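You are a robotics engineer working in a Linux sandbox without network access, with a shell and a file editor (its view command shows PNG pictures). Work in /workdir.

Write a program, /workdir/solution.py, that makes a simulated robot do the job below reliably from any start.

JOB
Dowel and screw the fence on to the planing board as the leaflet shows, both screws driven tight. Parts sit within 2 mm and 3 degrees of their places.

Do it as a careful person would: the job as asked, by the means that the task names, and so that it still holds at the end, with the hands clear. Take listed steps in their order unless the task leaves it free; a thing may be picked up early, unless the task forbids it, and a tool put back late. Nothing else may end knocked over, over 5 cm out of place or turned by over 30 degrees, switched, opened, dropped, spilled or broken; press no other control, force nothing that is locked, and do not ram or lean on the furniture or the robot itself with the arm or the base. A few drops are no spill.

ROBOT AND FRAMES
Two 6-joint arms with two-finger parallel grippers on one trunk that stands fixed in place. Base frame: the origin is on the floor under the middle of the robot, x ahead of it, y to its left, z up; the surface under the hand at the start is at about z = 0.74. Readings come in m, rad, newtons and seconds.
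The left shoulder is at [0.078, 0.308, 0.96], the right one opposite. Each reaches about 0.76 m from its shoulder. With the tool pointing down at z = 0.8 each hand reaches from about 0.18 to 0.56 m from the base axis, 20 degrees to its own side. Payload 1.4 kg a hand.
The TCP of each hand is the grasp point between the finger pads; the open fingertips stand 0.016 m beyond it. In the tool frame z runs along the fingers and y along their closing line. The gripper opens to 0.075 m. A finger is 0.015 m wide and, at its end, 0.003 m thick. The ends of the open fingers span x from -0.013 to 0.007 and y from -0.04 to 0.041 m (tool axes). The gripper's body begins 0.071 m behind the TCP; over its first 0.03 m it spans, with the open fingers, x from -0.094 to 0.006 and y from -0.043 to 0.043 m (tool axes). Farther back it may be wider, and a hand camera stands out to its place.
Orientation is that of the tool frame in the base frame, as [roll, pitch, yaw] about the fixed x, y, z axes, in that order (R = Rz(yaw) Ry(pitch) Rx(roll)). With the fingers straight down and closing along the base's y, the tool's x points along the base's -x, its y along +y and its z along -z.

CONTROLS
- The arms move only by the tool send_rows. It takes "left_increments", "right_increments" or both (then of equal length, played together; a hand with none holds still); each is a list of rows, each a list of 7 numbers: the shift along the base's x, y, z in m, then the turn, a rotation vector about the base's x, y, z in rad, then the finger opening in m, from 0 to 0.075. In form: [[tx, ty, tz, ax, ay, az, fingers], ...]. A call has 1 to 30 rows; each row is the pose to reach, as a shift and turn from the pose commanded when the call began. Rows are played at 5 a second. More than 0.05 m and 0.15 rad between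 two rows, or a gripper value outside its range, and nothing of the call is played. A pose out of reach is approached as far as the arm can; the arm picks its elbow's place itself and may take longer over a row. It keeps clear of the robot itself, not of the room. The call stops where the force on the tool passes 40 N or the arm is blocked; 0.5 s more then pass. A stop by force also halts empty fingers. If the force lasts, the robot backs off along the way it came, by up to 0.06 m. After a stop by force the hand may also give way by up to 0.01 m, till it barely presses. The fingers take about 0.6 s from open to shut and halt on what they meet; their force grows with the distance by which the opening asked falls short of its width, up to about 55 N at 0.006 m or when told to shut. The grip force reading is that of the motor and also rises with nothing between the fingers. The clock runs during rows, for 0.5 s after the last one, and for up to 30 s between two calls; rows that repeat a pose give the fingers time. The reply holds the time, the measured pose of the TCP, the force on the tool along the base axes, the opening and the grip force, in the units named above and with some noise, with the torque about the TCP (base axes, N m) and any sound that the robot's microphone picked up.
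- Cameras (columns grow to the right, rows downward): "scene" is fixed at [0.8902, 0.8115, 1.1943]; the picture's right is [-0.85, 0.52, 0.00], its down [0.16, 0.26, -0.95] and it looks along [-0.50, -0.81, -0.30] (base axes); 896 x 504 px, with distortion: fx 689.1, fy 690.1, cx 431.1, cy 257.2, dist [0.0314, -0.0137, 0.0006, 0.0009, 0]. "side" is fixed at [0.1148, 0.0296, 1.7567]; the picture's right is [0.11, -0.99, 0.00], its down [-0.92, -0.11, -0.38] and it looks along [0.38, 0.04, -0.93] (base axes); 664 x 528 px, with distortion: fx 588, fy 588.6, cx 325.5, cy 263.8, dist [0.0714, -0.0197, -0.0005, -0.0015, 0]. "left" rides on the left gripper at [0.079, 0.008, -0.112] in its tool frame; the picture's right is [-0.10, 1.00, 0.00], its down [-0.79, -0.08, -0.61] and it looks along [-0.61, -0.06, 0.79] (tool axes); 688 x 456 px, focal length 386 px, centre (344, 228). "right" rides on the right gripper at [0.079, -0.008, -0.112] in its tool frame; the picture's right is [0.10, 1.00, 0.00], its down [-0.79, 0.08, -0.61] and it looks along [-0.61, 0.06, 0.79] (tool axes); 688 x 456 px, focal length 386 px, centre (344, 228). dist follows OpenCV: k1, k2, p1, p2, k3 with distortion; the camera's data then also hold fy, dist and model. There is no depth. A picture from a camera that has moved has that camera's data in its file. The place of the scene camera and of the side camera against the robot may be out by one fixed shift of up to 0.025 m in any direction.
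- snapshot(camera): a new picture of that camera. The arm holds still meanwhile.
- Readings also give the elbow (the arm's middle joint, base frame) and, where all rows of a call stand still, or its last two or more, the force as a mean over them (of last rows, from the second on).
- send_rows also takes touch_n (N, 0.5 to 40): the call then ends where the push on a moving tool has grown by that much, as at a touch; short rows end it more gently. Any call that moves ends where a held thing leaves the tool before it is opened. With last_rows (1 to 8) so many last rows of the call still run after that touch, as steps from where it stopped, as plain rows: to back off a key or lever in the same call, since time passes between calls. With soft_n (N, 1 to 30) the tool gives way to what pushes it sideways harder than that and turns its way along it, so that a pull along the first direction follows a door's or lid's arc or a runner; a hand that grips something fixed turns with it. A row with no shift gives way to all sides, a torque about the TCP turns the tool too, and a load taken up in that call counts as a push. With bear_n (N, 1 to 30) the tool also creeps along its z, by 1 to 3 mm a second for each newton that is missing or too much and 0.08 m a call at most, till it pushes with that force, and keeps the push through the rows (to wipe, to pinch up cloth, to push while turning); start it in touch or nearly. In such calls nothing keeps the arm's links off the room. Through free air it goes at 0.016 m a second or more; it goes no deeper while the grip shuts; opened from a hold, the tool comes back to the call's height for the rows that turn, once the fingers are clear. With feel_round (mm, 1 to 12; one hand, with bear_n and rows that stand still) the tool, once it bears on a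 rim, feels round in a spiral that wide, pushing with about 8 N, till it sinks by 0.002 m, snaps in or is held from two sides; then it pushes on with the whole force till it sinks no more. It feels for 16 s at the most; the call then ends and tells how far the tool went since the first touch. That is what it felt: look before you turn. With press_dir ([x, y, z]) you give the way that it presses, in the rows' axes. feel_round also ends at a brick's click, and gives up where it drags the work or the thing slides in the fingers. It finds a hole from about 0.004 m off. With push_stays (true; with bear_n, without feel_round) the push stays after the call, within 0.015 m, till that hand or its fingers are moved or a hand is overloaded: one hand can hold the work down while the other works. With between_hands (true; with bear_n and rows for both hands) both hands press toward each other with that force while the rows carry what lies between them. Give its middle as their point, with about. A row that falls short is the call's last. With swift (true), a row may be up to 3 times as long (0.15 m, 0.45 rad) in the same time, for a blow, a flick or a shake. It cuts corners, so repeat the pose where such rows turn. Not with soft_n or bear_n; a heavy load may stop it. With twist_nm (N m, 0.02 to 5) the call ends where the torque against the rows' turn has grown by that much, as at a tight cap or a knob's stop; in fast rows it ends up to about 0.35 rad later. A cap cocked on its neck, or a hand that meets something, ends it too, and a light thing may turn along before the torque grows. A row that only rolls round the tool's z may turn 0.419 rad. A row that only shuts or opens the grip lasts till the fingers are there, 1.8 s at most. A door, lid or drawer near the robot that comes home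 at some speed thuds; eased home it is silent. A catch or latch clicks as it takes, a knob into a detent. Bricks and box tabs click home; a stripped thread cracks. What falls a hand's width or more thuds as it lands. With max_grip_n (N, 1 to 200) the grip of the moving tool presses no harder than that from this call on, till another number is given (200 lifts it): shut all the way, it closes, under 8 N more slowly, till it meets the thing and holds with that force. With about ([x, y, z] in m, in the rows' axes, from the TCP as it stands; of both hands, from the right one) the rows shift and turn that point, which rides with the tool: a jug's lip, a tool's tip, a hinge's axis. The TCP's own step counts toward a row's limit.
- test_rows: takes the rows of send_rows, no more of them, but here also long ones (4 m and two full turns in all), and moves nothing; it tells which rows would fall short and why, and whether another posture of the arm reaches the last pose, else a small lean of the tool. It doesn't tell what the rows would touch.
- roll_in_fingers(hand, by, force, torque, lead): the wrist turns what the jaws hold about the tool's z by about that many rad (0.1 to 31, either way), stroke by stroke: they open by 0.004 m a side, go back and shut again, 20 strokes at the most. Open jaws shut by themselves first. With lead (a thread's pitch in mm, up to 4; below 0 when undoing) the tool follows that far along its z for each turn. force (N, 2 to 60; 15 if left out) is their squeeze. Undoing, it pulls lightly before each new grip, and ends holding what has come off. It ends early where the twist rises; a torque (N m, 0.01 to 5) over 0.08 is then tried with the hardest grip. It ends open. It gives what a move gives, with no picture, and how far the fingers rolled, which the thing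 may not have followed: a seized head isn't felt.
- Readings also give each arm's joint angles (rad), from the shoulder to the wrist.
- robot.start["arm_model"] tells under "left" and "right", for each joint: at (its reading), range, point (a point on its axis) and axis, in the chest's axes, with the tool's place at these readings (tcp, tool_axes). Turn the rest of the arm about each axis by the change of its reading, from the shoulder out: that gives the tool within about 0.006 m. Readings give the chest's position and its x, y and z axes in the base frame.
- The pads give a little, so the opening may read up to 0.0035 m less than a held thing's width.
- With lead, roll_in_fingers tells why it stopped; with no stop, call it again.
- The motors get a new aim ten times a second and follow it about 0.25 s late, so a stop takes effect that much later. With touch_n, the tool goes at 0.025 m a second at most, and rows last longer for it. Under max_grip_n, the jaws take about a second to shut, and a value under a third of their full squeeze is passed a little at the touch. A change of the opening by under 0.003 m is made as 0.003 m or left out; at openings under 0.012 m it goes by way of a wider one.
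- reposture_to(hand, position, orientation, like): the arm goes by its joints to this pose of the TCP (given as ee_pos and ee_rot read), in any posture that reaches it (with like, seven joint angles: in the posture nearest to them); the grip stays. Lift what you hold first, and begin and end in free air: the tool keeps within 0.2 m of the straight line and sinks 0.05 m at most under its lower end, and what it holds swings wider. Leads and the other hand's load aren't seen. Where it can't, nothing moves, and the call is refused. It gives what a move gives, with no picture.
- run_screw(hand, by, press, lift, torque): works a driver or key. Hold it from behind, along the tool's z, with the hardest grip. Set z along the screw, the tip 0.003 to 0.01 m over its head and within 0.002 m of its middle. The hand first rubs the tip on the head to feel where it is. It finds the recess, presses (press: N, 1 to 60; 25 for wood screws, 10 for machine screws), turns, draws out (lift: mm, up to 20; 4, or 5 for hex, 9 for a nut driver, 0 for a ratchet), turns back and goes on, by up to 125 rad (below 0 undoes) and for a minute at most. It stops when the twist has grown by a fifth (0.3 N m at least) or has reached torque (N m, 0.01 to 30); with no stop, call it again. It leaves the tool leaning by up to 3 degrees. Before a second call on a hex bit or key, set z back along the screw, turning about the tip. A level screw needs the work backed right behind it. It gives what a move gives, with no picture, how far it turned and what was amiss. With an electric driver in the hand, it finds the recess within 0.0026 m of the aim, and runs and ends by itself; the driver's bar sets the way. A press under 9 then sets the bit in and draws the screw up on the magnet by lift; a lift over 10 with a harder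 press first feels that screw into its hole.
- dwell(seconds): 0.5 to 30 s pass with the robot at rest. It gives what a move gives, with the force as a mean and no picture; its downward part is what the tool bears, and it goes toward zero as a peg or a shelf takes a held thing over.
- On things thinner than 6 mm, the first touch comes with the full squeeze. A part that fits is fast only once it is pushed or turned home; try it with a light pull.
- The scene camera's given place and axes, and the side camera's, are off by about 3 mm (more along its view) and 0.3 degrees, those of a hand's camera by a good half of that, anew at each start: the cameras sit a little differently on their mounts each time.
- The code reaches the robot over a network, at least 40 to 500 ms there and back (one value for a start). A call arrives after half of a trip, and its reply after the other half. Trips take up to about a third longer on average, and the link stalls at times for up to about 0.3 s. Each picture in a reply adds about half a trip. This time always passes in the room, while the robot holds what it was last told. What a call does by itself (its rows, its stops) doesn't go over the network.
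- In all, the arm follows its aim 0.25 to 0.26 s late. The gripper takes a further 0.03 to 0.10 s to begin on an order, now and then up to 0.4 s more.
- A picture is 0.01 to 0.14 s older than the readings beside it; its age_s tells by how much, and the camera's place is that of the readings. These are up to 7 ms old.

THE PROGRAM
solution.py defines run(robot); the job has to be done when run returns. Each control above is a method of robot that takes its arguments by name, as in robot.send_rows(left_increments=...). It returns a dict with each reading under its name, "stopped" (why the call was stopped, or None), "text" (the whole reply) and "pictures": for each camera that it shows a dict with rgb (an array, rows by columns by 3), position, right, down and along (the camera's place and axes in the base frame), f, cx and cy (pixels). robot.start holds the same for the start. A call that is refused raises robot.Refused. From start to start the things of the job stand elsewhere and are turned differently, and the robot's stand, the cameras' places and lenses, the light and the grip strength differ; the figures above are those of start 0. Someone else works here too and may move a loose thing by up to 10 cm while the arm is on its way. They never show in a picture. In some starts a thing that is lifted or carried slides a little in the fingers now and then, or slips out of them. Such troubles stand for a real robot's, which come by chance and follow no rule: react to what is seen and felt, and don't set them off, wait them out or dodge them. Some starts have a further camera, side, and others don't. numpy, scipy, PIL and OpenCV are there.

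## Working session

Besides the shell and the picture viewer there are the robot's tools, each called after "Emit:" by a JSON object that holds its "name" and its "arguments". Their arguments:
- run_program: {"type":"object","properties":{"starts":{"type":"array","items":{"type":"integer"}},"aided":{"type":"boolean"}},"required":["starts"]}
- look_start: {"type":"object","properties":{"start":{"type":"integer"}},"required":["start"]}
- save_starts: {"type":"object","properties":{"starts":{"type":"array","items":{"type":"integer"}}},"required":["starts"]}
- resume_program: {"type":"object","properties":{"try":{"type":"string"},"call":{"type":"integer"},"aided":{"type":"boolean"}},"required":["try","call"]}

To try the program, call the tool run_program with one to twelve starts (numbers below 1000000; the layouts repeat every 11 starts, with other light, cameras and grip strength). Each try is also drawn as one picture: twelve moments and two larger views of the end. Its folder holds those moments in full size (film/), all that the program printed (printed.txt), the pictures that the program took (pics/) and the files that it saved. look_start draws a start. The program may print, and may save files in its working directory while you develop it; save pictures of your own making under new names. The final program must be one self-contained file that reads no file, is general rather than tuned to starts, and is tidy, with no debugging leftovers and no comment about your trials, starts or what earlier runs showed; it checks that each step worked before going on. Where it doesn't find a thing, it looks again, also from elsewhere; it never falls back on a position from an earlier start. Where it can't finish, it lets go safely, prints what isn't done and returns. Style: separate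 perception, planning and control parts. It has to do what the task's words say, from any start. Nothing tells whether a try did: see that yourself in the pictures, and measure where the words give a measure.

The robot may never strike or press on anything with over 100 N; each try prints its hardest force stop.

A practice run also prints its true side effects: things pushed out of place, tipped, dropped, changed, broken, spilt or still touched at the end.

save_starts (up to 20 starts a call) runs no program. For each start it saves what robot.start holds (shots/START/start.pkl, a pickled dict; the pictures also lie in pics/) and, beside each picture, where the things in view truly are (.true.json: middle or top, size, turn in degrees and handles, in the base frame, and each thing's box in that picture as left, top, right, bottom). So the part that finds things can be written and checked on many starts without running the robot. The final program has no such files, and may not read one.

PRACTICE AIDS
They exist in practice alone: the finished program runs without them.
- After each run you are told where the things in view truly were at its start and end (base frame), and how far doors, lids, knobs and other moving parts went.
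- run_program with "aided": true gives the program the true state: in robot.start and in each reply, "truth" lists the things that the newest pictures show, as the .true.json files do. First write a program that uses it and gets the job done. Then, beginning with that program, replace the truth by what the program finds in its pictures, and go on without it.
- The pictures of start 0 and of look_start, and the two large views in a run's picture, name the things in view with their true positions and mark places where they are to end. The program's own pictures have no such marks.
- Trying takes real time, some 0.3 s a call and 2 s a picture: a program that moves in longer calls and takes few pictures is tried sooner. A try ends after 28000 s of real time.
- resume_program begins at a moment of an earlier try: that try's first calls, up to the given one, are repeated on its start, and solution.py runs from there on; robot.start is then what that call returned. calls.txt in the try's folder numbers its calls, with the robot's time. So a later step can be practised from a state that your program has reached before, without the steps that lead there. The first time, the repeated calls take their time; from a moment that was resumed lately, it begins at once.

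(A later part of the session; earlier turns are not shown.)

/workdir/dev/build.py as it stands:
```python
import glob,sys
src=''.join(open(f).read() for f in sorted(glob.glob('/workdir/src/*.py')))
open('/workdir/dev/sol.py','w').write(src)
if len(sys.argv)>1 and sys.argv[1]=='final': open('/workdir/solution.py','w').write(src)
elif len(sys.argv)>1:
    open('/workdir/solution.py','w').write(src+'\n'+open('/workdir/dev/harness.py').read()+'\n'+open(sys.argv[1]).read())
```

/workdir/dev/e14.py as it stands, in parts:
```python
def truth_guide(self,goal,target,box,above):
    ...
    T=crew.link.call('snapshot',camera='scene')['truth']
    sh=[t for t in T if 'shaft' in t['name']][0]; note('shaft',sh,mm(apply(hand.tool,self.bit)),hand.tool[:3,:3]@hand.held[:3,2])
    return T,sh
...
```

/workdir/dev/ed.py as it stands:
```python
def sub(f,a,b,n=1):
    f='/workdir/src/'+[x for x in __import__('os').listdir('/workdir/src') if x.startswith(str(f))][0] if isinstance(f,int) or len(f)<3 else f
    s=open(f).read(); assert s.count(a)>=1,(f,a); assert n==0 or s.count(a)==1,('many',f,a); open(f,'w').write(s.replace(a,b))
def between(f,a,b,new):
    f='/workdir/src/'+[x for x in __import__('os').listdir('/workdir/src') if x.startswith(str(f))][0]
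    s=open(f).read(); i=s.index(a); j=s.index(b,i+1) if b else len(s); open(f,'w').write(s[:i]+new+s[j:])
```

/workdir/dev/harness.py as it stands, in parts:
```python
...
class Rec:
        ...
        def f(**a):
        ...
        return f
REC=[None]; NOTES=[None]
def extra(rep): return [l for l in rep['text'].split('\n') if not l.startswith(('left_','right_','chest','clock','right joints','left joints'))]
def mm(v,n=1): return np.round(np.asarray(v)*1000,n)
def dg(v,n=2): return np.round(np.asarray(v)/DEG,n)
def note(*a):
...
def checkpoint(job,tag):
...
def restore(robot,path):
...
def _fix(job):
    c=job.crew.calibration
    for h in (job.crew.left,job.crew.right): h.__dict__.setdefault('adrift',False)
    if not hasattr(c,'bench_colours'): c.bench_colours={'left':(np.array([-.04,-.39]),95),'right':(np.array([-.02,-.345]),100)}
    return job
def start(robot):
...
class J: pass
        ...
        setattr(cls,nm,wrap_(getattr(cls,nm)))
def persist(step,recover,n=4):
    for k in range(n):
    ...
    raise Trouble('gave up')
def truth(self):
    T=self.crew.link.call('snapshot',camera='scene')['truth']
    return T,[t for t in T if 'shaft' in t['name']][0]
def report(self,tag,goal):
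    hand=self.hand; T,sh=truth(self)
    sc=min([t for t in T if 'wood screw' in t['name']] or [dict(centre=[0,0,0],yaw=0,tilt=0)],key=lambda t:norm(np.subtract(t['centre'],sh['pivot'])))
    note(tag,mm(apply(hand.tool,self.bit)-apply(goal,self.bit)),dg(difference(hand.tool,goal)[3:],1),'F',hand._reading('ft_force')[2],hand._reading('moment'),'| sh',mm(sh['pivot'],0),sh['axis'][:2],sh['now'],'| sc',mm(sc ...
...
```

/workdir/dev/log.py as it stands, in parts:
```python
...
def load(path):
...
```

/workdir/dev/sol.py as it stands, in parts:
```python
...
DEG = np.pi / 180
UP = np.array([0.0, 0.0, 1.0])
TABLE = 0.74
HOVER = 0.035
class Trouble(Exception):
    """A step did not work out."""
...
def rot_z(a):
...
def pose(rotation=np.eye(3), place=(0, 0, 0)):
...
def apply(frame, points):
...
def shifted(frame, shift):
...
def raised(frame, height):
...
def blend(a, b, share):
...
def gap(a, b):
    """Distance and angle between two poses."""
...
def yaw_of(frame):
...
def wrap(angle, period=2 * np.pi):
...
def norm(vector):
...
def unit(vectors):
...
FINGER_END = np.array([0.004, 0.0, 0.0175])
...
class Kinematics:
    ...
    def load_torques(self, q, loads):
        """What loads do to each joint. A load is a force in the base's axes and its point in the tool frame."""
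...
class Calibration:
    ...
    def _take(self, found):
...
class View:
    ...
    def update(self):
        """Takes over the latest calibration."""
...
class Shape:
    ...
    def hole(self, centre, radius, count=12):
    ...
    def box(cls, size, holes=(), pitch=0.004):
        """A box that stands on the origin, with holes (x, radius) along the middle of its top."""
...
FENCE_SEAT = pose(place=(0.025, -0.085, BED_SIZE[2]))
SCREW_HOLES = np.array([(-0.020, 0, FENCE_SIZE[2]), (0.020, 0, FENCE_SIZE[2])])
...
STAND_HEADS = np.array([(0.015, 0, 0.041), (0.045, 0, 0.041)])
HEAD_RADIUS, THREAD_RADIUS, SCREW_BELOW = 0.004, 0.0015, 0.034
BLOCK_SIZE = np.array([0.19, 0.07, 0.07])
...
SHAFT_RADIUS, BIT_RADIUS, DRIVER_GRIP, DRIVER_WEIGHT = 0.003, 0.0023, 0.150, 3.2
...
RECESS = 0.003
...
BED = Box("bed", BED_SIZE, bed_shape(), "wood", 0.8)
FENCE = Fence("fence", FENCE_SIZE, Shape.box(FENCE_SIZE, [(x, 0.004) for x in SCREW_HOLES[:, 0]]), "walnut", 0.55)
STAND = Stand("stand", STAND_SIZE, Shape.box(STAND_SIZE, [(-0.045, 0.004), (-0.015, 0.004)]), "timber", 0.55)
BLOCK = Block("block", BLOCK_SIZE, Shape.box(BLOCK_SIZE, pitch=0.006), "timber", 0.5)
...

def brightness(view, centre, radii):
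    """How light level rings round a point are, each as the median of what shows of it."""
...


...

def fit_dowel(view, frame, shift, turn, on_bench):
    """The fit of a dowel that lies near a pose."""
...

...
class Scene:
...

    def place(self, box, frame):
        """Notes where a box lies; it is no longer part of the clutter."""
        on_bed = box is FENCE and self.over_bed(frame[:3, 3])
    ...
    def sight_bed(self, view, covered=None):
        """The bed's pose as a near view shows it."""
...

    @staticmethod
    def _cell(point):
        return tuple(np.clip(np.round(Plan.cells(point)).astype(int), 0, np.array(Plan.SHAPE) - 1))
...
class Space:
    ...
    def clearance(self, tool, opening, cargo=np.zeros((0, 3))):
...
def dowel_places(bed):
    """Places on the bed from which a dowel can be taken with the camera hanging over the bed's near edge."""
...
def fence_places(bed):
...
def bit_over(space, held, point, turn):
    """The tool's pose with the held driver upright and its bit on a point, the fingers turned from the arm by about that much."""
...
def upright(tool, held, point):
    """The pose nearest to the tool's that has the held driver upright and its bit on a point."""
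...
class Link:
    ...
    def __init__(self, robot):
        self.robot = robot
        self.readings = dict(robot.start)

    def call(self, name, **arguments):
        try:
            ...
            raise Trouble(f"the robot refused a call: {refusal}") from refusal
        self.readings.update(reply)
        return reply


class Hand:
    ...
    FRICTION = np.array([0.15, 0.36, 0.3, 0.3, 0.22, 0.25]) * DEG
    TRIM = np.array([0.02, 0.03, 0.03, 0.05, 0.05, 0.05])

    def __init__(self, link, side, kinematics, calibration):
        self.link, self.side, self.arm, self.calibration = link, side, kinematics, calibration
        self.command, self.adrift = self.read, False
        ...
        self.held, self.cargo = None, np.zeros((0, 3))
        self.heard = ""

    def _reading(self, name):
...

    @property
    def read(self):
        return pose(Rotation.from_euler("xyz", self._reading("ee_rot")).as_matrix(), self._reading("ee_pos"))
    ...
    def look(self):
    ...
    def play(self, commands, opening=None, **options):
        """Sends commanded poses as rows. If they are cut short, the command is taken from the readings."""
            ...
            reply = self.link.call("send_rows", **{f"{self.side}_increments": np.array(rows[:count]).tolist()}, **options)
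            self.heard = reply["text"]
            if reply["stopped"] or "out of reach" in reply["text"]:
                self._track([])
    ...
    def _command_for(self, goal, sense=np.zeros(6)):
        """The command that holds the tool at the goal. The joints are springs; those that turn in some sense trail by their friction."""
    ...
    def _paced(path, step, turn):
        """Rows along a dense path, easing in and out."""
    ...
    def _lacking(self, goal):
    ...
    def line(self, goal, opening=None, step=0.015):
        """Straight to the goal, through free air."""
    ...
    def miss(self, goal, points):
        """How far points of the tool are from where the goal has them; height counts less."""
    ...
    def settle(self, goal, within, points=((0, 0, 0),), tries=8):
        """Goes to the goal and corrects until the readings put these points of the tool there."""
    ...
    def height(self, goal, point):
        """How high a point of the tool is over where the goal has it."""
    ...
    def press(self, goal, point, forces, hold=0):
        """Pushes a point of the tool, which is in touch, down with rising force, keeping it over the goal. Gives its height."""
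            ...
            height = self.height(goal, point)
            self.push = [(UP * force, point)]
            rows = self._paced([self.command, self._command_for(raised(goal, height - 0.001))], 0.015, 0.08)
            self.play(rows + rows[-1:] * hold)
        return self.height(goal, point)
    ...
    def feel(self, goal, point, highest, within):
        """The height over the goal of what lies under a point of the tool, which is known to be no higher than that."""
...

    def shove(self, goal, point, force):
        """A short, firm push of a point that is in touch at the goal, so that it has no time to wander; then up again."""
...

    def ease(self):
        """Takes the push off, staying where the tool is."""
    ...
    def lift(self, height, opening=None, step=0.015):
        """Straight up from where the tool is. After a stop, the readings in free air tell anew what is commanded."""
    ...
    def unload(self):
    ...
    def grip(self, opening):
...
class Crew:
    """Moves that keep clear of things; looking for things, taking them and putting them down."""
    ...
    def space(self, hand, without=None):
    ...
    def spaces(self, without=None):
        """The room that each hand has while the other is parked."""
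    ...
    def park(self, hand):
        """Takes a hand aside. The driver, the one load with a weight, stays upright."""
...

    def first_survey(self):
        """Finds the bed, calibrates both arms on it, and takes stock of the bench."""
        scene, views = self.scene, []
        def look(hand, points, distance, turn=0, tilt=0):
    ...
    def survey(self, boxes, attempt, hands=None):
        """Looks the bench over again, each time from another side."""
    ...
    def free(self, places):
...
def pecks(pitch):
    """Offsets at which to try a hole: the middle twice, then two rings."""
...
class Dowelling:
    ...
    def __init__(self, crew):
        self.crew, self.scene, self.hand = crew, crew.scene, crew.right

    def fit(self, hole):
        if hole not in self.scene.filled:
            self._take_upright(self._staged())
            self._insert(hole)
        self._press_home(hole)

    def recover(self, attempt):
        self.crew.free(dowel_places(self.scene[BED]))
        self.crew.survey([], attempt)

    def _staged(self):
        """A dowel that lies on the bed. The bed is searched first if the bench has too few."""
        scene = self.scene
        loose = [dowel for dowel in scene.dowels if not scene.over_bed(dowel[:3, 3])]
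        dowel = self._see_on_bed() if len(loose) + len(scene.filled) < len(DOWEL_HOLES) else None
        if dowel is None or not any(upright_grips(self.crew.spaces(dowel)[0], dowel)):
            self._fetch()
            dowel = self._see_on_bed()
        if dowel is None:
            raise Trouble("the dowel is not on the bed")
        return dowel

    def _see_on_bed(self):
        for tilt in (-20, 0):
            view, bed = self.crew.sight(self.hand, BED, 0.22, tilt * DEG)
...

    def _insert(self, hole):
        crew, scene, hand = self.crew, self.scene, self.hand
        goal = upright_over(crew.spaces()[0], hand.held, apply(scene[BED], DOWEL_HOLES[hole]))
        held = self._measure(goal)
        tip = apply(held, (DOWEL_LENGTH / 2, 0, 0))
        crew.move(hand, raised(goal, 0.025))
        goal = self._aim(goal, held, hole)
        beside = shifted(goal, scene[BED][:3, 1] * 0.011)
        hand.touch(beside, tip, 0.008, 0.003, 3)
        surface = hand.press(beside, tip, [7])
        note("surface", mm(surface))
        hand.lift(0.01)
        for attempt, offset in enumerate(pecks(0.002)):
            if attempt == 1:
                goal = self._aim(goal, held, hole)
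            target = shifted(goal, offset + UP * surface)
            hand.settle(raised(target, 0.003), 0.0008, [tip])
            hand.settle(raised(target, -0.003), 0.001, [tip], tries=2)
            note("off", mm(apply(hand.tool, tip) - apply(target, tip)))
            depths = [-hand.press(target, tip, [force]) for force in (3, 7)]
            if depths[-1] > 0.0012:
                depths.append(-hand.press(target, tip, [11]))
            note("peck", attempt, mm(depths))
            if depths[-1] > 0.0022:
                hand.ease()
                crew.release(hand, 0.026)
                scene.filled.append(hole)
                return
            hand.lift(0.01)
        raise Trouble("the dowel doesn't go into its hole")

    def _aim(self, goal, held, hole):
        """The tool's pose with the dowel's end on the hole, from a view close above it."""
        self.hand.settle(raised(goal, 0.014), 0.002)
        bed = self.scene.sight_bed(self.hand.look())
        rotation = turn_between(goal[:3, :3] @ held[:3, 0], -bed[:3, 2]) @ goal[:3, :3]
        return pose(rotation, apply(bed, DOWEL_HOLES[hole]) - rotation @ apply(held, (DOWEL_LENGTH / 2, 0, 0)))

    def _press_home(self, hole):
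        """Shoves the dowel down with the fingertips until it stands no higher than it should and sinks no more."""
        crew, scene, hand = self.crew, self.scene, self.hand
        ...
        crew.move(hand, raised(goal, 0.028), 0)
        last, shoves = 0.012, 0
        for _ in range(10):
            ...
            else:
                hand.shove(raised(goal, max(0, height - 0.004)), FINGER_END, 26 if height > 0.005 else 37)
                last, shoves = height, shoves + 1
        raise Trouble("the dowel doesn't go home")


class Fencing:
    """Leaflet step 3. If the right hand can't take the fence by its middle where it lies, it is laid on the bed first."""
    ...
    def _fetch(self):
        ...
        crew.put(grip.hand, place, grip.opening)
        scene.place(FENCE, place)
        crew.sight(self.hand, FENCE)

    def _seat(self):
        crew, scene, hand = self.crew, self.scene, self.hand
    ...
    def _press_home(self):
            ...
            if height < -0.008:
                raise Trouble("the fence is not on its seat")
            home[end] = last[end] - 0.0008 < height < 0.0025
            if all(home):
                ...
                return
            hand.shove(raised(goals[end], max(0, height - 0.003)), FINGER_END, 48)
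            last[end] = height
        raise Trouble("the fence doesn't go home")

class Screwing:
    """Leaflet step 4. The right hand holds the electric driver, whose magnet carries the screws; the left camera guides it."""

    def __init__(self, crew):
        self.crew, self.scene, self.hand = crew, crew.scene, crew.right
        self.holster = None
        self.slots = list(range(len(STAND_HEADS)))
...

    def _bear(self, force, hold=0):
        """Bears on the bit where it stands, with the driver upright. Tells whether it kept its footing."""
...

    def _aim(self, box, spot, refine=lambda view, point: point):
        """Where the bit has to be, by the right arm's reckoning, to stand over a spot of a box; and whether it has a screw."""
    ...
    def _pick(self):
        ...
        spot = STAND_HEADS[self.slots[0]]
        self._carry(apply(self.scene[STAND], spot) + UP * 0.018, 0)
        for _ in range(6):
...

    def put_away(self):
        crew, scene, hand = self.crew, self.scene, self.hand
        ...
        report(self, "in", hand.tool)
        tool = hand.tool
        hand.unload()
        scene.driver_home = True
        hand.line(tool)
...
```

```bash
cd /workdir; python3 - <<'E'
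import sys; sys.path.insert(0,'dev')
from log import load
L=load('/workdir/runs/043_start0')
for n,a,r in L:
    if r['n'] in (602,603): print({k:v for k,v in r.items() if not k.startswith(('left','right','chest','truth','pictures'))})
E
cat > /tmp/edit.py <<'E'
exec(open('/workdir/dev/ed.py').read())
between(40,'    def shove(','    def ease(','''    def sink(self, goal, point, depth):
        """Lets a point down to that depth under the goal in small steps, and tells whether it got there.

        What holds it up is met with force, not travel: the soft wrist would turn travel into a slide.
        """
        sense = np.clip(self._lacking(raised(goal, -0.012)) / (0.3 * DEG), -1, 1)
        give = np.sum(self.arm.load_torques(self.joints, [(UP, point)]) ** 2 / self.STIFFNESS)
        level = self.height(goal, point)
        while self.height(goal, point) > -depth:
            lag = self.height(goal, point) - level
            if lag > 0.003:
                return False
            level, borne = level - 0.0013, max(0.0, lag - 0.0005)
            self.push = [(UP * borne / give, point)] if borne else []
            self.play([self._command_for(raised(goal, level + borne), sense)])
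            step_hook(level)
        return True

    def shove(self, goal, point, force):
        """A short, firm push of a point that bears at the goal, so that it has no time to wander. Tells whether it ran through."""
        light, bearing, self.push = self.command, self.push, [(UP * force, point)]
        firm, self.push = self._command_for(goal), bearing
        count = int(np.ceil(max(np.divide(gap(light, firm), (0.14, 0.42)))))
        ramp = [blend(light, firm, k / count) for k in range(count + 1)]
        try:
            self.play(ramp[1:] + ramp[::-1], swift=True)
        except Trouble:
            return False
        return True

''')
sub(50,'''26 if height > 0.005 else 37)
''','''26 if height > 0.005 else 37)
                hand.lift(0.012)
''')
sub(50,'''FINGER_END, 48)
''','''FINGER_END, 48)
            hand.lift(0.012)
''')
sub(22,'0.004, 0.0015, 0.034','0.004, 0.0015, 0.032')
E
python3 /tmp/edit.py
cat >> dev/harness.py <<'E'
def step_hook(level): pass
E
cat > dev/e20.py <<'E'
def tell(S,tag,goal):
    hand=S.hand; T,sh=truth(S)
    sc=min([t for t in T if 'wood screw' in t['name']],key=lambda t:norm(np.subtract(t['centre'],sh['pivot'])))
    fe=[t for t in T if 'fence' in t['name']][0]; a=fe['yaw']*DEG; hole=min((np.array(fe['centre'])+s*np.array([.02*np.cos(a),.02*np.sin(a),0])+UP*.011 for s in (1,-1)),key=lambda p:p[0])
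    p,c=np.array(sh['pivot']),np.array(sc['centre'])
    note(tag,mm(apply(hand.tool,S.bit)-apply(goal,S.bit)),'bit',mm(p-hole-UP*.032,0),sc['tilt'])
    if sc['tilt']>25: raise Trouble('fell')
@guarded
def run(robot):
    global step_hook
    job=restore(robot,'/workdir/runs/037_start0/fence.pkl'); crew=job.crew; scene=crew.scene; hand=crew.right; left=crew.left
    scene.place(FENCE,scene[BED]@FENCE_SEAT); hand.adrift=True; hand.lift(.01)
    job.S=S=Screwing(crew); S._take_driver(); S._pick()
    S._carry(apply(scene[FENCE],SCREW_HOLES[0])+UP*.046,70*DEG); mouth,_=S._aim(FENCE,SCREW_HOLES[0]); job.mouth=mouth; checkpoint(job,'aimed')
    for off in ((-2,0),(2,0),(0,2),(0,-2),(-3,0),(3,0),(0,3),(0,-3),(-2.2,2.2),(-4,0),(4,0),(6,0)):
        goal=raised(S._hover(mouth+np.r_[off,0]/1000+UP*(SCREW_BELOW+.003),.0008),-.003); tell(S,f'OFF {off}',goal)
        step_hook=lambda level: tell(S,f'   {mm(level)}',goal) if level<.001 else 0
        note('RESULT',hand.sink(goal,S.bit,.005))
        hand.lift(.012)
E
python3 dev/build.py dev/e20.py
```

```text
{'stopped': None, 'text': "clock: 960.4\nleft_ee_pos: [0.4358, -0.088, 0.8963]\nleft_ee_rot: [3.083, 0.667, 1.131]\nleft_ft_force: [-0.7, 0.9, 1.3]\nleft_moment: [-0.03, -0.02, 0.01]\nleft_grip_width: 0.0\nleft_grasp_force: 42.6\nleft_joint angles: [0.682, 0.986, 0.0, 0.745, 1.154, 0.946, -1.225]\nleft_elbow: [0.2459, 0.148, 1.106]\nright_ee_pos: [0.4972, -0.2621, 0.9271]\nright_ee_rot: [3.044, 1.03, -1.831]\nright_ft_force: [-0.2, -2.8, 22.8]\nright_moment: [-0.17, 0.27, 0.73]\nright_grip_width: 0.0418\nright_grasp_force: 54.9\nright_joint angles: [-0.19, 0.684, 0.0, 1.29, 1.243, 0.539, -1.6]\nright_elbow: [0.243, -0.335, 1.1651]\nright joints allow a turn about the tool's z of: [3.84, -0.349]\nchest position: [-0.0005, 0.0002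, 0.9598]\nchest axes: [[1.0, 0.0, 0.0004], [0.0, 1.0, -0.0002], [-0.0004, 0.0002, 1.0]]\nheard: click\nstops so far: 10, the hardest at 49 N", 'clock': 960.4, 'heard': 'click', 'stops so far': '10, the hardest at 49 N', 'n': 602}
{'stopped': None, 'text': 'taken', 'taken': '', 'n': 603}
```

Emit:
{"name": "resume_program", "arguments": {"try": "037_start0", "call": 379, "aided": true}}

```text
start 0: the program ran to its end; ended at 805 s after 147 calls; force stops 0; side effects: planing tools power is still touched; picture: runs/046_start0/film.png
truly, at the start (base frame, m): rebated birch bed middle [0.449, -0.182, 0.752], turned 95.0 degrees; walnut fence middle [0.638, 0.02, 0.751], turned -179.0 degrees; wooden dowel middle [0.609, -0.084, 0.744], turned 139.0 degrees; wooden dowel middle [0.605, 0.083, 0.744], turned 42.0 degrees; wood screw middle [0.443, 0.083, 0.763], turned 11.0 degrees; wood screw middle [0.473, 0.088, 0.763], turned 11.0 degrees; walnut peg middle [0.405, 0.321, 0.765], turned 90.0 degrees; walnut peg middle [0.405, 0.289, 0.765], turned 90.0 degrees; walnut peg middle [0.405, 0.257, 0.765], turned 90.0 degrees; peg block middle [0.405, 0.273, 0.751], turned -90.0 degrees; electric cross screwdriver middle [0.567, -0.371, 0.899], turned 0.0 degrees; walnut peg middle [0.405, 0.225, 0.765], turned 90.0 degrees; way bar (green end pushed in: it drives in; red: o middle [0.567, -0.376, 0.848], slid to 0.005 (shut -0.005, open 0.005); electric cross screwdriver shaft middle [0.567, -0.37, 0.795], turned to 0.0 degrees (shut 0.0, open 360.0); cross screwdriver middle [0.651, -0.37, 0.841], turned 0.0 degrees; tool block middle [0.61, -0.37, 0.775], turned 0.0 degrees
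truly, at the end (base frame, m): rebated birch bed middle [0.448, -0.181, 0.752], turned 96.0 degrees; walnut fence middle [0.481, -0.264, 0.775], turned -174.0 degrees; wood screw middle [0.476, -0.264, 0.789], turned 90.0 degrees; wood screw middle [0.473, 0.088, 0.763], turned 11.0 degrees; electric cross screwdriver middle [0.458, -0.265, 0.969], turned 76.0 degrees; way bar (green end pushed in: it drives in; red: o middle [0.463, -0.266, 0.919], slid to 0.005 (shut -0.005, open 0.005); electric cross screwdriver shaft middle [0.459, -0.265, 0.865], turned to -452.5 degrees (shut 0.0, open 360.0); cross screwdriver middle [0.651, -0.37, 0.841], turned 0.0 degrees; tool block middle [0.61, -0.37, 0.775], turned 0.0 degrees; screw stand middle [0.429, 0.08, 0.756], turned 11.0 degrees; slotted stile middle [0.525, 0.16, 0.756], turned 1.0 degrees; walnut peg middle [0.405, 0.225, 0.765], turned 90.0 degrees; planing board leaflet middle [0.857, -0.189, 0.873], turned -93.0 degrees; walnut peg middle [0.405, 0.257, 0.765], turned 90.0 degrees; peg block middle [0.405, 0.273, 0.751], turned -90.0 degrees
truly, parts that move: way bar (green end pushed in: it drives in; red: o slides from -5 (shut) to 5 (open) mm: 5 at the start, 5 to 5 on the way, 5 at the end; electric cross screwdriver shaft turns from 0 (shut) to 360 (open) degrees: 0 at the start, -452.5 to 0 on the way, -452.5 at the end
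FAILED Trouble('fell')
```

```bash
cd /workdir; W=120 dev/n | grep -v -e 'in hand' -e shaft -e outlook
```

```text
402 aim [-1.7 -3.5]
406 above [0.5 0.3 4.6] [0 -0.3 0.2] F -3.2 [0.02, 0.05, 0.0] | sh [444 81 784] [-0.01, 0.01] -0.4 | sc [443 83 763] 11.
408 down [1 0.8 0.6] [0.2 -0.1 -0.2] F -2.2 [-0.04, 0.01, 0.04] | sh [445 82 781] [0.0, 0.0] -0.4 | sc [444 83 763] 18.0
410 2 [-0.8 0.6 0.9] [0.2 -0.1 0.1] F -3.9 [0.06, 0.0, 0.02] | sh [444 81 780] [0.0, 0.0] -0.4 | sc [444 82 763] 13.0 1
412 4 [-0.1 0.6 -0] [0.2 -0.2 -0] F 1.0 [0.0, -0.02, -0.03] | sh [444 81 780] [0.0, 0.0] -0.4 | sc [444 82 763] 10.0 2
414 6 [-0.3 -0.1 -1.3] [0 0 0] F 3.7 [-0.02, 0.0, 0.02] | sh [443 80 778] [0.0, 0.01] -97.9 | sc [443 81 763] -51.0 2
416 7 [-0.6 0.6 0.3] [-0 0 0.1] F 3.8 [0.01, 0.0, 0.04] | sh [442 81 778] [0.0, 0.01] -308.3 | sc [443 81 763] 99.0 3
426 up [0 0 0] [0 0 0] F -3.0 [0.03, 0.03, -0.02] | sh [444 81 827] [0.0, 0.01] -452.5 | sc [444 81 812] -46.0 1
426 screw on bit 0.66
435 screw on bit 0.76
437 screw on bit 0.74
437 aim [-2.9 -0.2]
437 CHECKPOINT aimed
443 OFF (-2, 0) [0.1 -0.4 3.3] bit [-2 1 3] 0
446 0.7 [0.5 0.6 -0.4] bit [-2 2 -1] 1
448 -0.6 [0.9 0.5 -0.5] bit [-1 2 -1] 0
450 -1.9 [0.2 0.7 -2.7] bit [-2 2 -3] 2
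452 -3.2 [0.8 0.5 -3.2] bit [-1 2 -4] 2
454 -4.5 [0.6 0.6 -4.9] bit [-2 2 -5] 4
456 -5.8 [-0.7 1 -6.2] bit [-2 2 -7] 5
456 RESULT True
461 OFF (2, 0) [0.1 -0 2] bit [3 1 2] 0
463 0.7 [0.7 0.4 0] bit [2 2 -1] 0
465 -0.6 [1.8 0.6 -0.2] bit [4 2 -1] 2
467 -1.9 [2.6 2.4 -0.2] bit [5 4 -1] 5
469 -3.2 [2.8 4.5 -0.6] bit [6 6 -1] 8
471 -4.5 [3.3 4.7 -1] bit [6 6 -1] 8
471 RESULT False
485 OFF (0, 2) [0.3 0.2 2.2] bit [-0 2 2] 0
487 0.9 [1 -0.8 1.2] bit [1 1 1] 1
489 -0.4 [0.9 -0.8 0.1] bit [-0 1 -1] 0
491 -1.7 [1.8 -0.5 -1.2] bit [1 1 -2] 1
493 -3.0 [0.9 -0.8 -3] bit [1 1 -3] 0
495 -4.3 [0.6 -0.6 -4] bit [1 1 -4] 1
497 -5.6 [1.2 -0.3 -5.5] bit [1 1 -6] 1
497 RESULT True
502 OFF (0, -2) [-0 0.5 3.3] bit [-1 -1 3] 0
505 0.7 [-1.5 -0.1 -0.5] bit [-2 -1 -1] 0
507 -0.6 [0.6 1.2 -0.2] bit [-0 0 -1] 3
509 -1.9 [0.6 0.9 -0.7] bit [-0 -1 -1] 3
511 -3.2 [-0.8 0.8 -2.9] bit [-1 -1 -4] 2
513 -4.5 [-1.3 0.9 -4.9] bit [-1 -1 -5] 3
515 -5.8 [-1.2 0.9 -5.2] bit [-1 -1 -6] 3
515 RESULT True
519 OFF (-3, 0) [-0.1 0.6 2.9] bit [-4 1 2] 0
522 0.3 [-0.1 0.5 1.8] bit [-3 1 1] 1
524 -1.0 [4 -0.2 1.6] bit [2 0 1] 8
526 -2.3 [3.3 1.3 0.3] bit [-2 2 -1] 86
526 Traceback (most recent call last):
 File "solution.py", line 2500, in run
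 try: f(robot)
 ~^^^^^^^
 File "solution.py", line 2545, in run
 note('RESULT',hand.sink(goal,S.bit,.005))
 ~~~~~~~~~^^^^^^^^^^^^^^^^^
 File "solution.py", line 1702, in sink
 step_hook(level)
 ~~~~~~~~~^^^^^^^
 File "solution.py", line 2544, in <lambda>
 step_hook=lambda level: tell(S,f' {mm(level)}',goal) if level<.001 else 0
 ~~~~^^^^^^^^^^^^^^^^^^^^^^^^^^
 File "solution.py", line 2534, in tell
 if sc['tilt']>25: raise Trouble('fell')
 ^^^^^^^^^^^^^^^^^^^^^
<run_path>.Trouble: fell
```

```bash
cd /workdir; cat > /tmp/edit.py <<'E'
exec(open('/workdir/dev/ed.py').read())
between(40,'    def sink(','    def shove(','''    def sink(self, goal, point, depth):
        """Lets a point down to that depth under the goal in small steps. It gives up as soon as the point lags or strays."""
        sense = np.clip(self._lacking(raised(goal, -0.012)) / (0.3 * DEG), -1, 1)
        for level in np.arange(self.height(goal, point), -depth - 0.002, -0.0013)[1:]:
            self.play([self._command_for(raised(goal, level), sense)])
            step_hook(level)
            error = apply(self.tool, point) - apply(goal, point)
            if error[2] < -depth:
                break
            if error[2] > level + 0.0024 or norm(error[:2]) > 0.0018 - 0.5 * min(0, error[2] + 0.002):
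                return False
        return True

''')
E
python3 /tmp/edit.py
sed -i 's/+UP\*.046,70\*DEG)/+UP*.046,0)/; s/for off in ((-2,0),/for off in ((0,0),(0,0),(-2,0),/' dev/e20.py
python3 dev/build.py dev/e20.py
```

```text
(no output)
```

Emit:
{"name": "resume_program", "arguments": {"try": "037_start0", "call": 379, "aided": true}}

```text
start 0: the program ran to its end; ended at 977 s after 327 calls; force stops 0; side effects: planing tools power is still touched; picture: runs/047_start0/film.png
truly, at the start (base frame, m): rebated birch bed middle [0.449, -0.182, 0.752], turned 95.0 degrees; walnut fence middle [0.638, 0.02, 0.751], turned -179.0 degrees; wooden dowel middle [0.609, -0.084, 0.744], turned 139.0 degrees; wooden dowel middle [0.605, 0.083, 0.744], turned 42.0 degrees; wood screw middle [0.443, 0.083, 0.763], turned 11.0 degrees; wood screw middle [0.473, 0.088, 0.763], turned 11.0 degrees; walnut peg middle [0.405, 0.321, 0.765], turned 90.0 degrees; walnut peg middle [0.405, 0.289, 0.765], turned 90.0 degrees; walnut peg middle [0.405, 0.257, 0.765], turned 90.0 degrees; peg block middle [0.405, 0.273, 0.751], turned -90.0 degrees; electric cross screwdriver middle [0.567, -0.371, 0.899], turned 0.0 degrees; walnut peg middle [0.405, 0.225, 0.765], turned 90.0 degrees; way bar (green end pushed in: it drives in; red: o middle [0.567, -0.376, 0.848], slid to 0.005 (shut -0.005, open 0.005); electric cross screwdriver shaft middle [0.567, -0.37, 0.795], turned to 0.0 degrees (shut 0.0, open 360.0); cross screwdriver middle [0.651, -0.37, 0.841], turned 0.0 degrees; tool block middle [0.61, -0.37, 0.775], turned 0.0 degrees
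truly, at the end (base frame, m): rebated birch bed middle [0.448, -0.181, 0.752], turned 96.0 degrees; walnut fence middle [0.481, -0.264, 0.775], turned -174.0 degrees; wood screw middle [0.471, -0.265, 0.817], turned -18.0 degrees; wood screw middle [0.474, 0.087, 0.763], turned 10.0 degrees; electric cross screwdriver middle [0.469, -0.265, 0.986], turned 5.0 degrees; way bar (green end pushed in: it drives in; red: o middle [0.47, -0.27, 0.935], slid to 0.005 (shut -0.005, open 0.005); electric cross screwdriver shaft middle [0.47, -0.265, 0.882], turned to -386.0 degrees (shut 0.0, open 360.0); cross screwdriver middle [0.653, -0.37, 0.841], turned 0.0 degrees; tool block middle [0.61, -0.37, 0.775], turned 0.0 degrees; screw stand middle [0.43, 0.079, 0.756], turned 10.0 degrees; slotted stile middle [0.525, 0.16, 0.756], turned 1.0 degrees; walnut peg middle [0.405, 0.225, 0.765], turned 90.0 degrees; planing board leaflet middle [0.857, -0.189, 0.873], turned -93.0 degrees; walnut peg middle [0.405, 0.257, 0.765], turned 90.0 degrees; peg block middle [0.405, 0.273, 0.751], turned -90.0 degrees
truly, parts that move: way bar (green end pushed in: it drives in; red: o slides from -5 (shut) to 5 (open) mm: 5 at the start, 5 to 5 on the way, 5 at the end; electric cross screwdriver shaft turns from 0 (shut) to 360 (open) degrees: 0 at the start, -386 to 0 on the way, -386 at the end
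```

```bash
cd /workdir; W=120 dev/n | grep -v -e 'in hand' -e shaft -e outlook | sed 's/^[0-9]* //' | awk '/OFF|aim|Trace|Troub/{printf "\n"} {printf "%s; ",$0}' | cut -c1-400 | tail -n +2
```

```text
aim [-2.1 -2]; above [0 -0.1 4.3] [0.1 -0.1 0.1] F -2.8 [0.04, -0.02, -0.01] | sh [445 81 785] [-0.01, 0.01] -0.0 | sc [443 83 763]; down [1.9 0.6 0.1] [0.1 -0.2 -0.2] F -1.8 [-0.05, -0.02, -0.01] | sh [446 82 781] [0.0, 0.0] -0.0 | sc [444 83 763] ; 2 [-0.6 0.6 0.2] [0.1 -0 0.2] F -0.8 [0.01, -0.01, -0.03] | sh [444 82 780] [0.0, 0.01] -0.0 | sc [444 82 763] 19.0 ; 4 [0.3 0.2 0.6] [-0 -0 0.2] F 1
aim [-3.3 -0.8]; 
CHECKPOINT aimed; 
OFF (0, 0) [-0.4 0.1 2.2] bit [-0 0 4] 0; 0.9 [1.4 0.2 1.6] bit [2 0 3] 0; -0.4 [1.1 0.2 -0.1] bit [2 0 2] 0; -1.7 [1 0.2 -1.8] bit [2 0 -0] 0; -3.0 [1 0.2 -1.9] bit [2 0 -0] 0; -4.3 [0.5 0.2 -3.3] bit [1 0 -1] 0; -5.6 [1.3 0.4 -5.3] bit [2 0 -3] 2; RESULT True; 
OFF (0, 0) [0.6 -0.4 3.7] bit [1 -1 5] 0; -0.2 [0.8 0.5 0.1] bit [2 1 2] 0; -1.5 [0 0.9 -2.2] bit [1 1 -0] 0; -2.8 [0 0.9 -3.1] bit [1 1 -1] 0; -4.1 [0.2 1 -3.5] bit [1 1 -2] 0; -5.4 [0.1 1 -5.8] bit [1 1 -4] 1; RESULT True; 
OFF (-2, 0) [-0.2 0.3 1.8] bit [-1 0 4] 0; 0.5 [-0.2 0.3 0.8] bit [-1 0 3] 0; -0.8 [-0.6 0.3 -0.6] bit [-2 -1 1] 0; -2.1 [-0.6 0.2 -1.8] bit [-2 -1 -0] 0; -3.4 [-0.1 0.1 -2.7] bit [-1 -1 -1] 0; -4.7 [-0.2 0 -4.5] bit [-2 -1 -3] 2; -6.0 [-0.3 0 -5.7] bit [-2 -1 -4] 2; RESULT True; 
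OFF (2, 0) [0.5 -0.3 3.4] bit [3 1 5] 0; 0.8 [0.6 -0.4 0.1] bit [3 1 3] 0; -0.5 [-0.2 -0.3 -0.7] bit [2 1 1] 0; -1.8 [-0.5 -0.2 -1.7] bit [2 1 -0] 0; -3.1 [-0.2 0 -2.2] bit [3 1 -0] 0; -4.4 [1.1 0.1 -3] bit [4 2 -1] 1; -5.7 [3.2 0.3 -2.8] bit [6 2 -1] 4; RESULT False; 
OFF (0, 2) [-0 0.7 3.1] bit [-0 5 5] 0; 0.5 [-0.6 -1 -0.9] bit [-0 2 1] 0; -0.8 [-0.1 -0.9 -1.7] bit [-0 3 -0] 0; -2.1 [0.1 -1.1 -2.8] bit [1 3 -1] 0; -3.4 [0.5 -1.1 -2.8] bit [1 3 -1] 1; -4.7 [0.5 -1.1 -2.8] bit [1 3 -1] 1; -6.0 [0.6 -1.1 -2.8] bit [1 3 -1] 1; RESULT False; 
OFF (0, -2) [0.1 0.6 3] bit [1 0 5] 0; 0.4 [-0.5 0.4 0.2] bit [-0 -1 3] 0; -0.9 [-1.7 0.4 -1.4] bit [-0 -2 1] 0; -2.2 [-0.9 -0 -2.3] bit [-0 -2 1] 0; -3.5 [-0.2 -0 -3.1] bit [1 -2 -0] 0; -4.8 [0.7 0 -3.4] bit [1 -2 -1] 0; -6.1 [1.2 0.1 -3.6] bit [2 -2 -1] 1; RESULT False; 
OFF (-3, 0) [0.7 -0.1 2.5] bit [-2 0 4] 0; -0.1 [-0.2 -0.3 0.3] bit [-3 -1 2] 0; -1.4 [-0.5 -0.4 -0.5] bit [-3 -1 1] 0; -2.7 [-1.3 -0.4 -2.7] bit [-4 -1 -1] 2; -4.0 [0.3 -0.3 -3] bit [-2 0 -1] 0; -5.3 [1.2 -0.2 -3.1] bit [-1 0 -1] 2; -6.6 [2.1 0.1 -2.8] bit [-0 0 -1] 4; RESULT False; 
OFF (3, 0) [-0.2 0.5 3.2] bit [3 1 5] 0; 0.6 [-0.4 0.1 0.1] bit [3 1 2] 0; -0.7 [-1 -0.1 -1.7] bit [3 0 -0] 0; -2.0 [0.1 0 -2.8] bit [4 0 -1] 0; -3.3 [1 0.1 -2.8] bit [5 0 -1] 2; -4.6 [1.9 0.1 -2.6] bit [6 0 -1] 4; -5.9 [2.1 0.8 -2.8] bit [6 1 -1] 4; RESULT False; 
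OFF (0, 3) [0.4 -0.4 3.8] bit [1 3 6] 0; -0.1 [-1.2 -0.6 -1.3] bit [-1 3 1] 0; -1.4 [-1.3 -0.6 -2.1] bit [-1 3 -0] 0; -2.7 [0 -0.4 -2.5] bit [1 3 -1] 0; -4.0 [1.7 -0.3 -2.7] bit [2 3 -1] 2; -5.3 [3.5 0.4 -2.5] bit [4 3 -1] 4; RESULT False; 
OFF (0, -3) [-0.7 0.3 2.6] bit [-0 -2 5] 0; 0.0 [-0.7 0.5 -0.5] bit [-0 -3 2] 0; -1.3 [-0.7 0.5 -1.2] bit [-0 -3 1] 0; -2.6 [-1.6 0.6 -2.2] bit [-1 -3 -1] 0; -3.9 [-0.6 0.7 -2.4] bit [-0 -3 -1] 1; -5.2 [1.5 0.9 -2.9] bit [2 -3 -1] 3; -6.5 [2.6 0.9 -2.9] bit [3 -3 -1] 5; RESULT False; 
OFF (-2.2, 2.2) [0.2 0.5 2.6] bit [-2 2 4] 0; -0.0 [-0.1 0.5 -0.9] bit [-2 2 -0] 0; -1.3 [-0.6 -0.3 -1.8] bit [-2 2 -0] 0; -2.6 [-0.3 -0.8 -2.3] bit [-2 1 -1] 0; -3.9 [1.2 -0.7 -2.8] bit [-0 1 -1] 1; -5.2 [0.4 -0.7 -4.8] bit [-1 1 -3] 1; -6.5 [-0.2 -0.8 -6.2] bit [-2 1 -4] 3; RESULT True; 
OFF (-4, 0) [0.1 -0.1 2.8] bit [-4 0 4] 0; 0.2 [0 0.6 0.6] bit [-3 1 3] 0; -1.1 [-0.4 0.6 -1.4] bit [-4 1 1] 1; -2.4 [-0.2 0.6 -2.3] bit [-4 1 -0] 1; -3.7 [1.2 0.4 -3.2] bit [-2 1 -1] 0; -5.0 [2 0.5 -2.9] bit [-2 1 -1] 1; -6.3 [2 0.5 -4.4] bit [-1 1 -2] 1; RESULT True; 
OFF (4, 0) [-0 0.1 2.8] bit [4 -1 5] 0; 0.2 [0.4 -0.7 0.9] bit [5 -1 3] 0; -1.1 [0 -0.4 -0.5] bit [5 0 1] 0; -2.4 [1.7 -0.7 -0.7] bit [6 -1 1] 3; RESULT False; 
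OFF (6, 0) [0 0 3] bit [6 1 5] 0; 0.4 [-0.4 0 0.7] bit [6 1 2] 0; -0.9 [0.7 0.1 -0.6] bit [7 1 1] 0; -2.2 [1.8 0.5 -0.6] bit [8 1 1] 1; RESULT False; 
```

```bash
cd /workdir; cat > /tmp/edit.py <<'E'
exec(open('/workdir/dev/ed.py').read())
between(40,'        for level in np.arange(self.height(goal, point), -depth','    def shove(','''        for level in np.arange(self.height(goal, point), -depth - 0.004, -0.0013)[1:]:
            self.play([self._command_for(raised(goal, level), sense)])
            error = apply(self.tool, point) - apply(goal, point)
            if error[2] < -depth:
                return True
            if error[2] > level + 0.0024 or norm(error[:2]) > 0.0018 - 0.5 * min(0, error[2] + 0.003):
                break
        note("sink", mm(level), mm(error))
        return False

''')
sub(40,'''            self.push = [(UP * force, point)]
            rows = self._paced([self.command, self._command_for(raised(goal, height - 0.001))], 0.015, 0.08)
''','''            for share in np.arange(1, 0, -0.04):
                self.push = [(UP * force * share, point)]
                command = self._command_for(raised(goal, height - 0.001))
                if np.all(gap(command, self.read) < self.LEAD):
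                    break
            rows = self._paced([self.command, command], 0.015, 0.08)
''')
sub(40,'''0.05, 0.05, 0.05])

''','''0.05, 0.05, 0.05])
    LEAD = np.array([0.092, 16.5 * DEG])  # With its command farther ahead than this, the arm counts as blocked.

''')
sub(40,'''        self.readings = dict(robot.start)
''','''        self.readings = dict(robot.start)
        self.clicks = 0
''')
sub(40,'''        self.readings.update(reply)
''','''        self.readings.update(reply)
        self.clicks += "click" in reply.get("heard", "")
        if "heard" in reply: note("heard", reply["heard"])
''')
sub(40,'''            self.heard = reply["text"]
''','')
sub(40,'''        self.heard = ""
''','')
between(22,'def brightness(','def fit_dowel(','')
between(50,'        last, shoves = 0.012, 0','class Fencing','''        last, shoves, misses = 0.012, 0, 0
        for _ in range(12):
            hand.settle(raised(goal, 0.024), 0.003)
            goal = shifted(goal, apply(scene.sight_bed(hand.look()), top) - apply(goal, FINGER_END))
            height = hand.feel(goal, FINGER_END, last, 0.0007)
            off = hand.miss(raised(goal, height), [FINGER_END])
            note("home", mm(height), "off", mm(off))
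            misses = misses + 1 if height < -0.005 else 0
            if not misses and shoves > 1 and off < 0.003 and height < 0.002 and not -0.0005 < height < last - 0.0007:
                hand.lift(HOVER)
                return
            if not misses and off < 0.0014:
                hand.shove(raised(goal, max(0, height - 0.004)), FINGER_END, 26 if height > 0.005 else 37)
                last, shoves = height, shoves + 1
            hand.lift(max(0.012, 0.016 - height))
            if misses == 3:
                scene.filled.remove(hole)
                raise Trouble("the dowel is not in its hole")
        raise Trouble("the dowel doesn't go home")


''')
sub(50,'''        self.crew, self.scene, self.hand = crew, crew.scene, crew.right

    def fit(self):
        if self._seating_grip(self.scene[FENCE]) is None:
            self._fetch()
        self._take(self._seating_grip(self.scene[FENCE]))
        self._seat()
        self._press_home()

    def recover(self, attempt):
        self.crew.free(fence_places(self.scene[BED]))
        self.crew.survey([FENCE], attempt)
''','''        self.crew, self.scene, self.hand = crew, crew.scene, crew.right
        self.seated = False

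    def fit(self):
        if not self.seated:
            if self._seating_grip(self.scene.need(FENCE)) is None:
                self._fetch()
            self._take(self._seating_grip(self.scene[FENCE]))
            self._seat()
        self._press_home()
        self.scene.place(FENCE, self.scene[BED] @ FENCE_SEAT)

    def recover(self, attempt):
        self.crew.free(fence_places(self.scene[BED]))
        self.crew.survey([FENCE], attempt)
''')
sub(50,'''                scene.place(FENCE, place)
                return
''','''                scene.place(FENCE, place)
                self.seated = True
                return
''')
sub(50,'''                raise Trouble("the fence is not on its seat")
''','''                self.seated = False
                raise Trouble("the fence is not on its seat")
''')
sub(24,'''    def place(self, box, frame):
''','''    def need(self, box):
        if self[box] is None:
            raise Trouble(f"the {box.name} has not been found")
        return self[box]

    def place(self, box, frame):
''')
# screwing
between(50,'    def fit(self, hole):\n        if not self.scene.driver_home','    @property\n    def bit','''    def fit(self, hole):
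        if not self.scene.driver_home and not self.loaded and norm(self.bit) > DRIVER_GRIP + 0.022:
            self.put_away()
        if self.scene.driver_home:
            self._take_driver()
        if hole in self.started:
            self._meet(hole)
        else:
            if not self.loaded:
                self._pick()
            self._insert(hole)
            self._start(hole)
        self._drive(hole)

    def recover(self, attempt):
        crew, scene, hand = self.crew, self.scene, self.hand
        if scene.driver_home:
            self._let_go()
        elif hand.held is not None:
            hand.lift(0.045)
        crew.survey([STAND] * bool(self.slots) + [BLOCK] * scene.driver_home, attempt, None if scene.driver_home else [crew.left])
        scene.place(FENCE, scene[BED] @ FENCE_SEAT)

''')
between(50,'    def _bear(self','    def _aim(self, box','''    def _bear(self, force, hold=0, turn=0.0):
        """Bears on the bit where it stands, with the driver upright. Tells whether it kept its footing."""
        hand, before = self.hand, self.driver[:3, 3]
        goal = upright(pose(rot_z(turn)) @ hand.tool, hand.held, before)
        hand.press(goal, self.bit, [force], hold)
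        report(self, force, goal)
        kept = norm(self.driver[:2, 3] - before[:2]) < 0.006
        if not kept:
            hand.push, hand.trim = [], np.zeros(6)
        return kept

    def _bear_on_screw(self, force, hold=0, turn=0.0):
        if not self._bear(force, hold, turn):
            raise Trouble("the bit slipped off the screw")

''')
sub(50,"self._carry(apply(self.scene[STAND], spot) + UP * 0.018, 0)","self._carry(apply(self.scene.need(STAND), spot) + UP * 0.018, 0)")
between(50,'    def _insert(self, hole):\n        over','    def put_away','''    def _insert(self, hole):
        """Feels the screw into its hole. It hangs loosely, and falls if it is tipped by more than a few degrees."""
        hand, over = self.hand, UP * (SCREW_BELOW + 0.013)
        self._carry(apply(self.scene[FENCE], SCREW_HOLES[hole]) + over, 0)
        for tries in (3, 8, 8):
            mouth, self.loaded = self._aim(FENCE, SCREW_HOLES[hole])
            if not self.loaded:
                raise Trouble("the screw has come off the bit")
            for offset in pecks(0.0014)[:tries]:
                entry = mouth + offset + UP * SCREW_BELOW
                goal = raised(self._hover(entry + UP * 0.004, 0.0008), -0.004)
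                report(self, "above", goal)
                if hand.sink(goal, self.bit, 0.007):
                    self._lead(entry, (-0.012, -0.018, -0.023))
                    report(self, "in", goal)
                    return
                hand.lift(0.012)
            self._hover(mouth + over, 0.002)
        raise Trouble("the screw doesn't go into its hole")

    def _start(self, hole):
        """Starts the thread, then swings the hand round the screw to where the wrist can push harder."""
        crew, hand = self.crew, self.hand
        for force in (2, 5, 8, 11, 13):
            self._bear_on_screw(force, 4 * (force > 5))
        self.loaded = False
        self.started.add(hole)
        self._hold(hand.held)
        self._bear_on_screw(5)
        crew.park(crew.left)
        goal = bit_over(crew.spaces()[0], hand.held, self.driver[:3, 3], self.PUSHING_TURN)
        for left in range(7, 0, -1):
            self._bear_on_screw(5, turn=wrap(yaw_of(goal @ hand.held) - yaw_of(self.driver)) / left)

    def _meet(self, hole):
        """Sets the bit on a screw that already stands in its hole."""
        self._carry(apply(self.scene[FENCE], SCREW_HOLES[hole]) + UP * 0.03, self.PUSHING_TURN)
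        mouth, _ = self._aim(FENCE, SCREW_HOLES[hole])
        self.hand.feel(raised(self._hover(mouth + UP * 0.02, 0.001), -0.02), self.bit, 0.012, 0.0008)

    def _drive(self, hole):
        """The driver runs while it is pushed, the stronger the harder. Its clutch clicks when the screw is tight."""
        link, hand = self.crew.link, self.hand
        clicks, heights = link.clicks, []
        for force in [7, 11, 15, 18, 21] + [24] * 8:
            self._bear_on_screw(force, 4)
            heights.append(self.driver[2, 3])
            if link.clicks > clicks or (len(heights) > 6 and heights[-3] - heights[-1] < 0.001):
                break
        for force in [31, 33] + [35] * 10:
            if link.clicks > clicks or not hand.shove(upright(hand.tool, hand.held, self.driver[:3, 3] - UP * 0.001), self.bit, force):
                break
            self._bear_on_screw(24)
        if not hand.adrift:
            all(self._bear(force) for force in (10, 2))
        self._slid()
        proud = self.driver[2, 3] + RECESS - apply(self.scene[FENCE], SCREW_HOLES[hole])[2]
        note("driven", link.clicks - clicks, mm(proud), mm(np.diff(heights)))
        hand.lift(0.04)
        if link.clicks == clicks or proud > 0.006:
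            raise Trouble("the screw is not tight")

''')
between(50,'''        tool = hand.tool
        hand.unload()
        scene.driver_home = True''',None,'''        self._let_go()

    def _let_go(self):
        """Opens the fingers and takes them back from round the driver in its block."""
        hand, tool = self.hand, self.hand.tool
        hand.unload()
        self.scene.driver_home = True
        if self.crew.space(hand).clearance(tool, 0.075) < 0.005 and tool[2, 3] > TABLE + 0.1:
            hand.line(tool)
            hand.play([hand.command] * 2, min(0.075, hand.opening + 0.006))
            hand.grip(0.075)
            hand.line(shifted(hand.tool, -0.07 * unit(tool[:3, 2] * (1, 1, 0))))


def persist(step, recover, attempts=5):
    """Does a step, and after each mishap recovers and tries again. Tells whether it worked out."""
    for attempt in range(attempts):
        try:
            if attempt:
                recover(attempt - 1)
            step()
            return True
        except Trouble as trouble:
            print(f"Trouble: {trouble}.")
            note("TROUBLE", trouble, where())
    return False


def run(robot):
    crew = Crew(robot)
    dowelling, fencing, screwing = Dowelling(crew), Fencing(crew), Screwing(crew)
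    stages = [[("finding the parts", crew.find_parts, lambda attempt: crew.survey([BLOCK], attempt))],
              [(f"dowel {hole + 1}", functools.partial(dowelling.fit, hole), dowelling.recover) for hole in (0, 1)],
              [("the fence", fencing.fit, fencing.recover)],
              [(f"screw {hole + 1}", functools.partial(screwing.fit, hole), screwing.recover) for hole in (0, 1)]]
    undone = []
    for stage in stages:
        blocked = bool(undone)
        for name, step, recover in stage:
            if blocked or not persist(step, recover):
                undone.append(name)
            mark(name, locals())
    if not persist(screwing.put_away, screwing.recover, 3):
        undone.append("putting the driver away")
    if not persist(crew.withdraw, lambda attempt: None, 3):
        undone.append("clearing the hands")
    print(f"Not done: {', '.join(undone)}." if undone else "The fence is dowelled and screwed on.")
''')
sub(50,'''the left camera guides it."""

''','''the left camera guides it."""

    PUSHING_TURN = 70 * DEG

''')
sub(45,'''    def first_survey(self):
''','''    def find_parts(self):
        if not self.calibration.fingertips and self.scene[FENCE] is None:
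            self._first_survey()
        self.scene.need(BLOCK)

    def _first_survey(self):
''')
sub(45,'''    @staticmethod
    def release(''','''    def withdraw(self):
        """Sets down what is still held, and takes both hands clear of the work."""
        if self.scene[BED] is not None and not self.right.weight:
            self.free(fence_places(self.scene[BED]) if self.scene[FENCE] is None else dowel_places(self.scene[BED]))
        for hand in (self.left, self.right):
            self.park(hand)

    @staticmethod
    def release(''')
E
python3 /tmp/edit.py
python3 - <<'E'
s=open('/workdir/dev/harness.py').read()
i=s.index('def persist('); j=s.index('def truth(')
s=s[:i]+'''def where():
    import sys
    return ' < '.join(f'{f.name}:{f.lineno}' for f in traceback.extract_tb(sys.exc_info()[2])[::-1][:5])
def mark(name,L):
    job=J(); job.crew=L['crew']; job.D,job.F,job.S=L['dowelling'],L['fencing'],L['screwing']; S=job.crew.scene
    if name.startswith('find'):
        c=job.crew.calibration; note('sightings',len(c.sightings),'misfit',round(c.misfit),'marks',len(c.marks),'tips',list(c.fingertips),*[(k,*mm(f[:2,3],0).tolist(),float(dg(yaw_of(f),0))) for k,f in S.frames.items() if f is not None],'dowels',*[mm(f[:2,3],0) for f in S.dowels])
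    checkpoint(job,name.replace(' ','')+''); note('clock',job.crew.link.readings['clock'],L['undone'])
_run=run
'''+s[j:]
s=s.replace("def report(self,tag,goal):\n","def report(self,tag,goal):\n    if not REPORT or 'truth' not in self.crew.link.readings: return\n").replace("REC=[None];","REPORT=True; REC=[None];")
s=s.replace("sh=[t for t in T if 'shaft' in t['name']][0]","XX").replace("[t for t in T if 'shaft' in t['name']][0]","([t for t in T if 'shaft' in t['name']] or [dict(pivot=[0,0,0],axis=[0,0],now=0)])[0]")
s=s.replace("    for h in (job.crew.left","    job.crew.link.__dict__.setdefault('clicks',0)\n    for h in (job.crew.left")
s=s.replace("def step_hook(level): pass\n","")
open('/workdir/dev/harness.py','w').write(s)
E
cat > dev/full.py <<'E'
@guarded
def run(robot): _run(start(robot))
E
cat > dev/e18.py <<'E'
@guarded
def run(robot):
    job=restore(robot,'/workdir/runs/037_start0/fence.pkl'); crew=job.crew; scene=crew.scene; hand=crew.right; left=crew.left
    scene.place(FENCE,scene[BED]@FENCE_SEAT); hand.adrift=True; hand.lift(.01)
    job.S=S=Screwing(crew)
    for k in (0,1):
        persist(lambda:S.fit(k),S.recover); checkpoint(job,f'driven{k}')
    persist(S.put_away,S.recover); crew.withdraw()
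E
python3 dev/build.py dev/e18.py; python3 -c "import solution"; python3 -m pyflakes dev/sol.py 2>&1 | grep -v -e "'note'" -e "'mm'" -e "'dg'" -e "'report'" | head
```

```text
python3.13: No module named pyflakes
```

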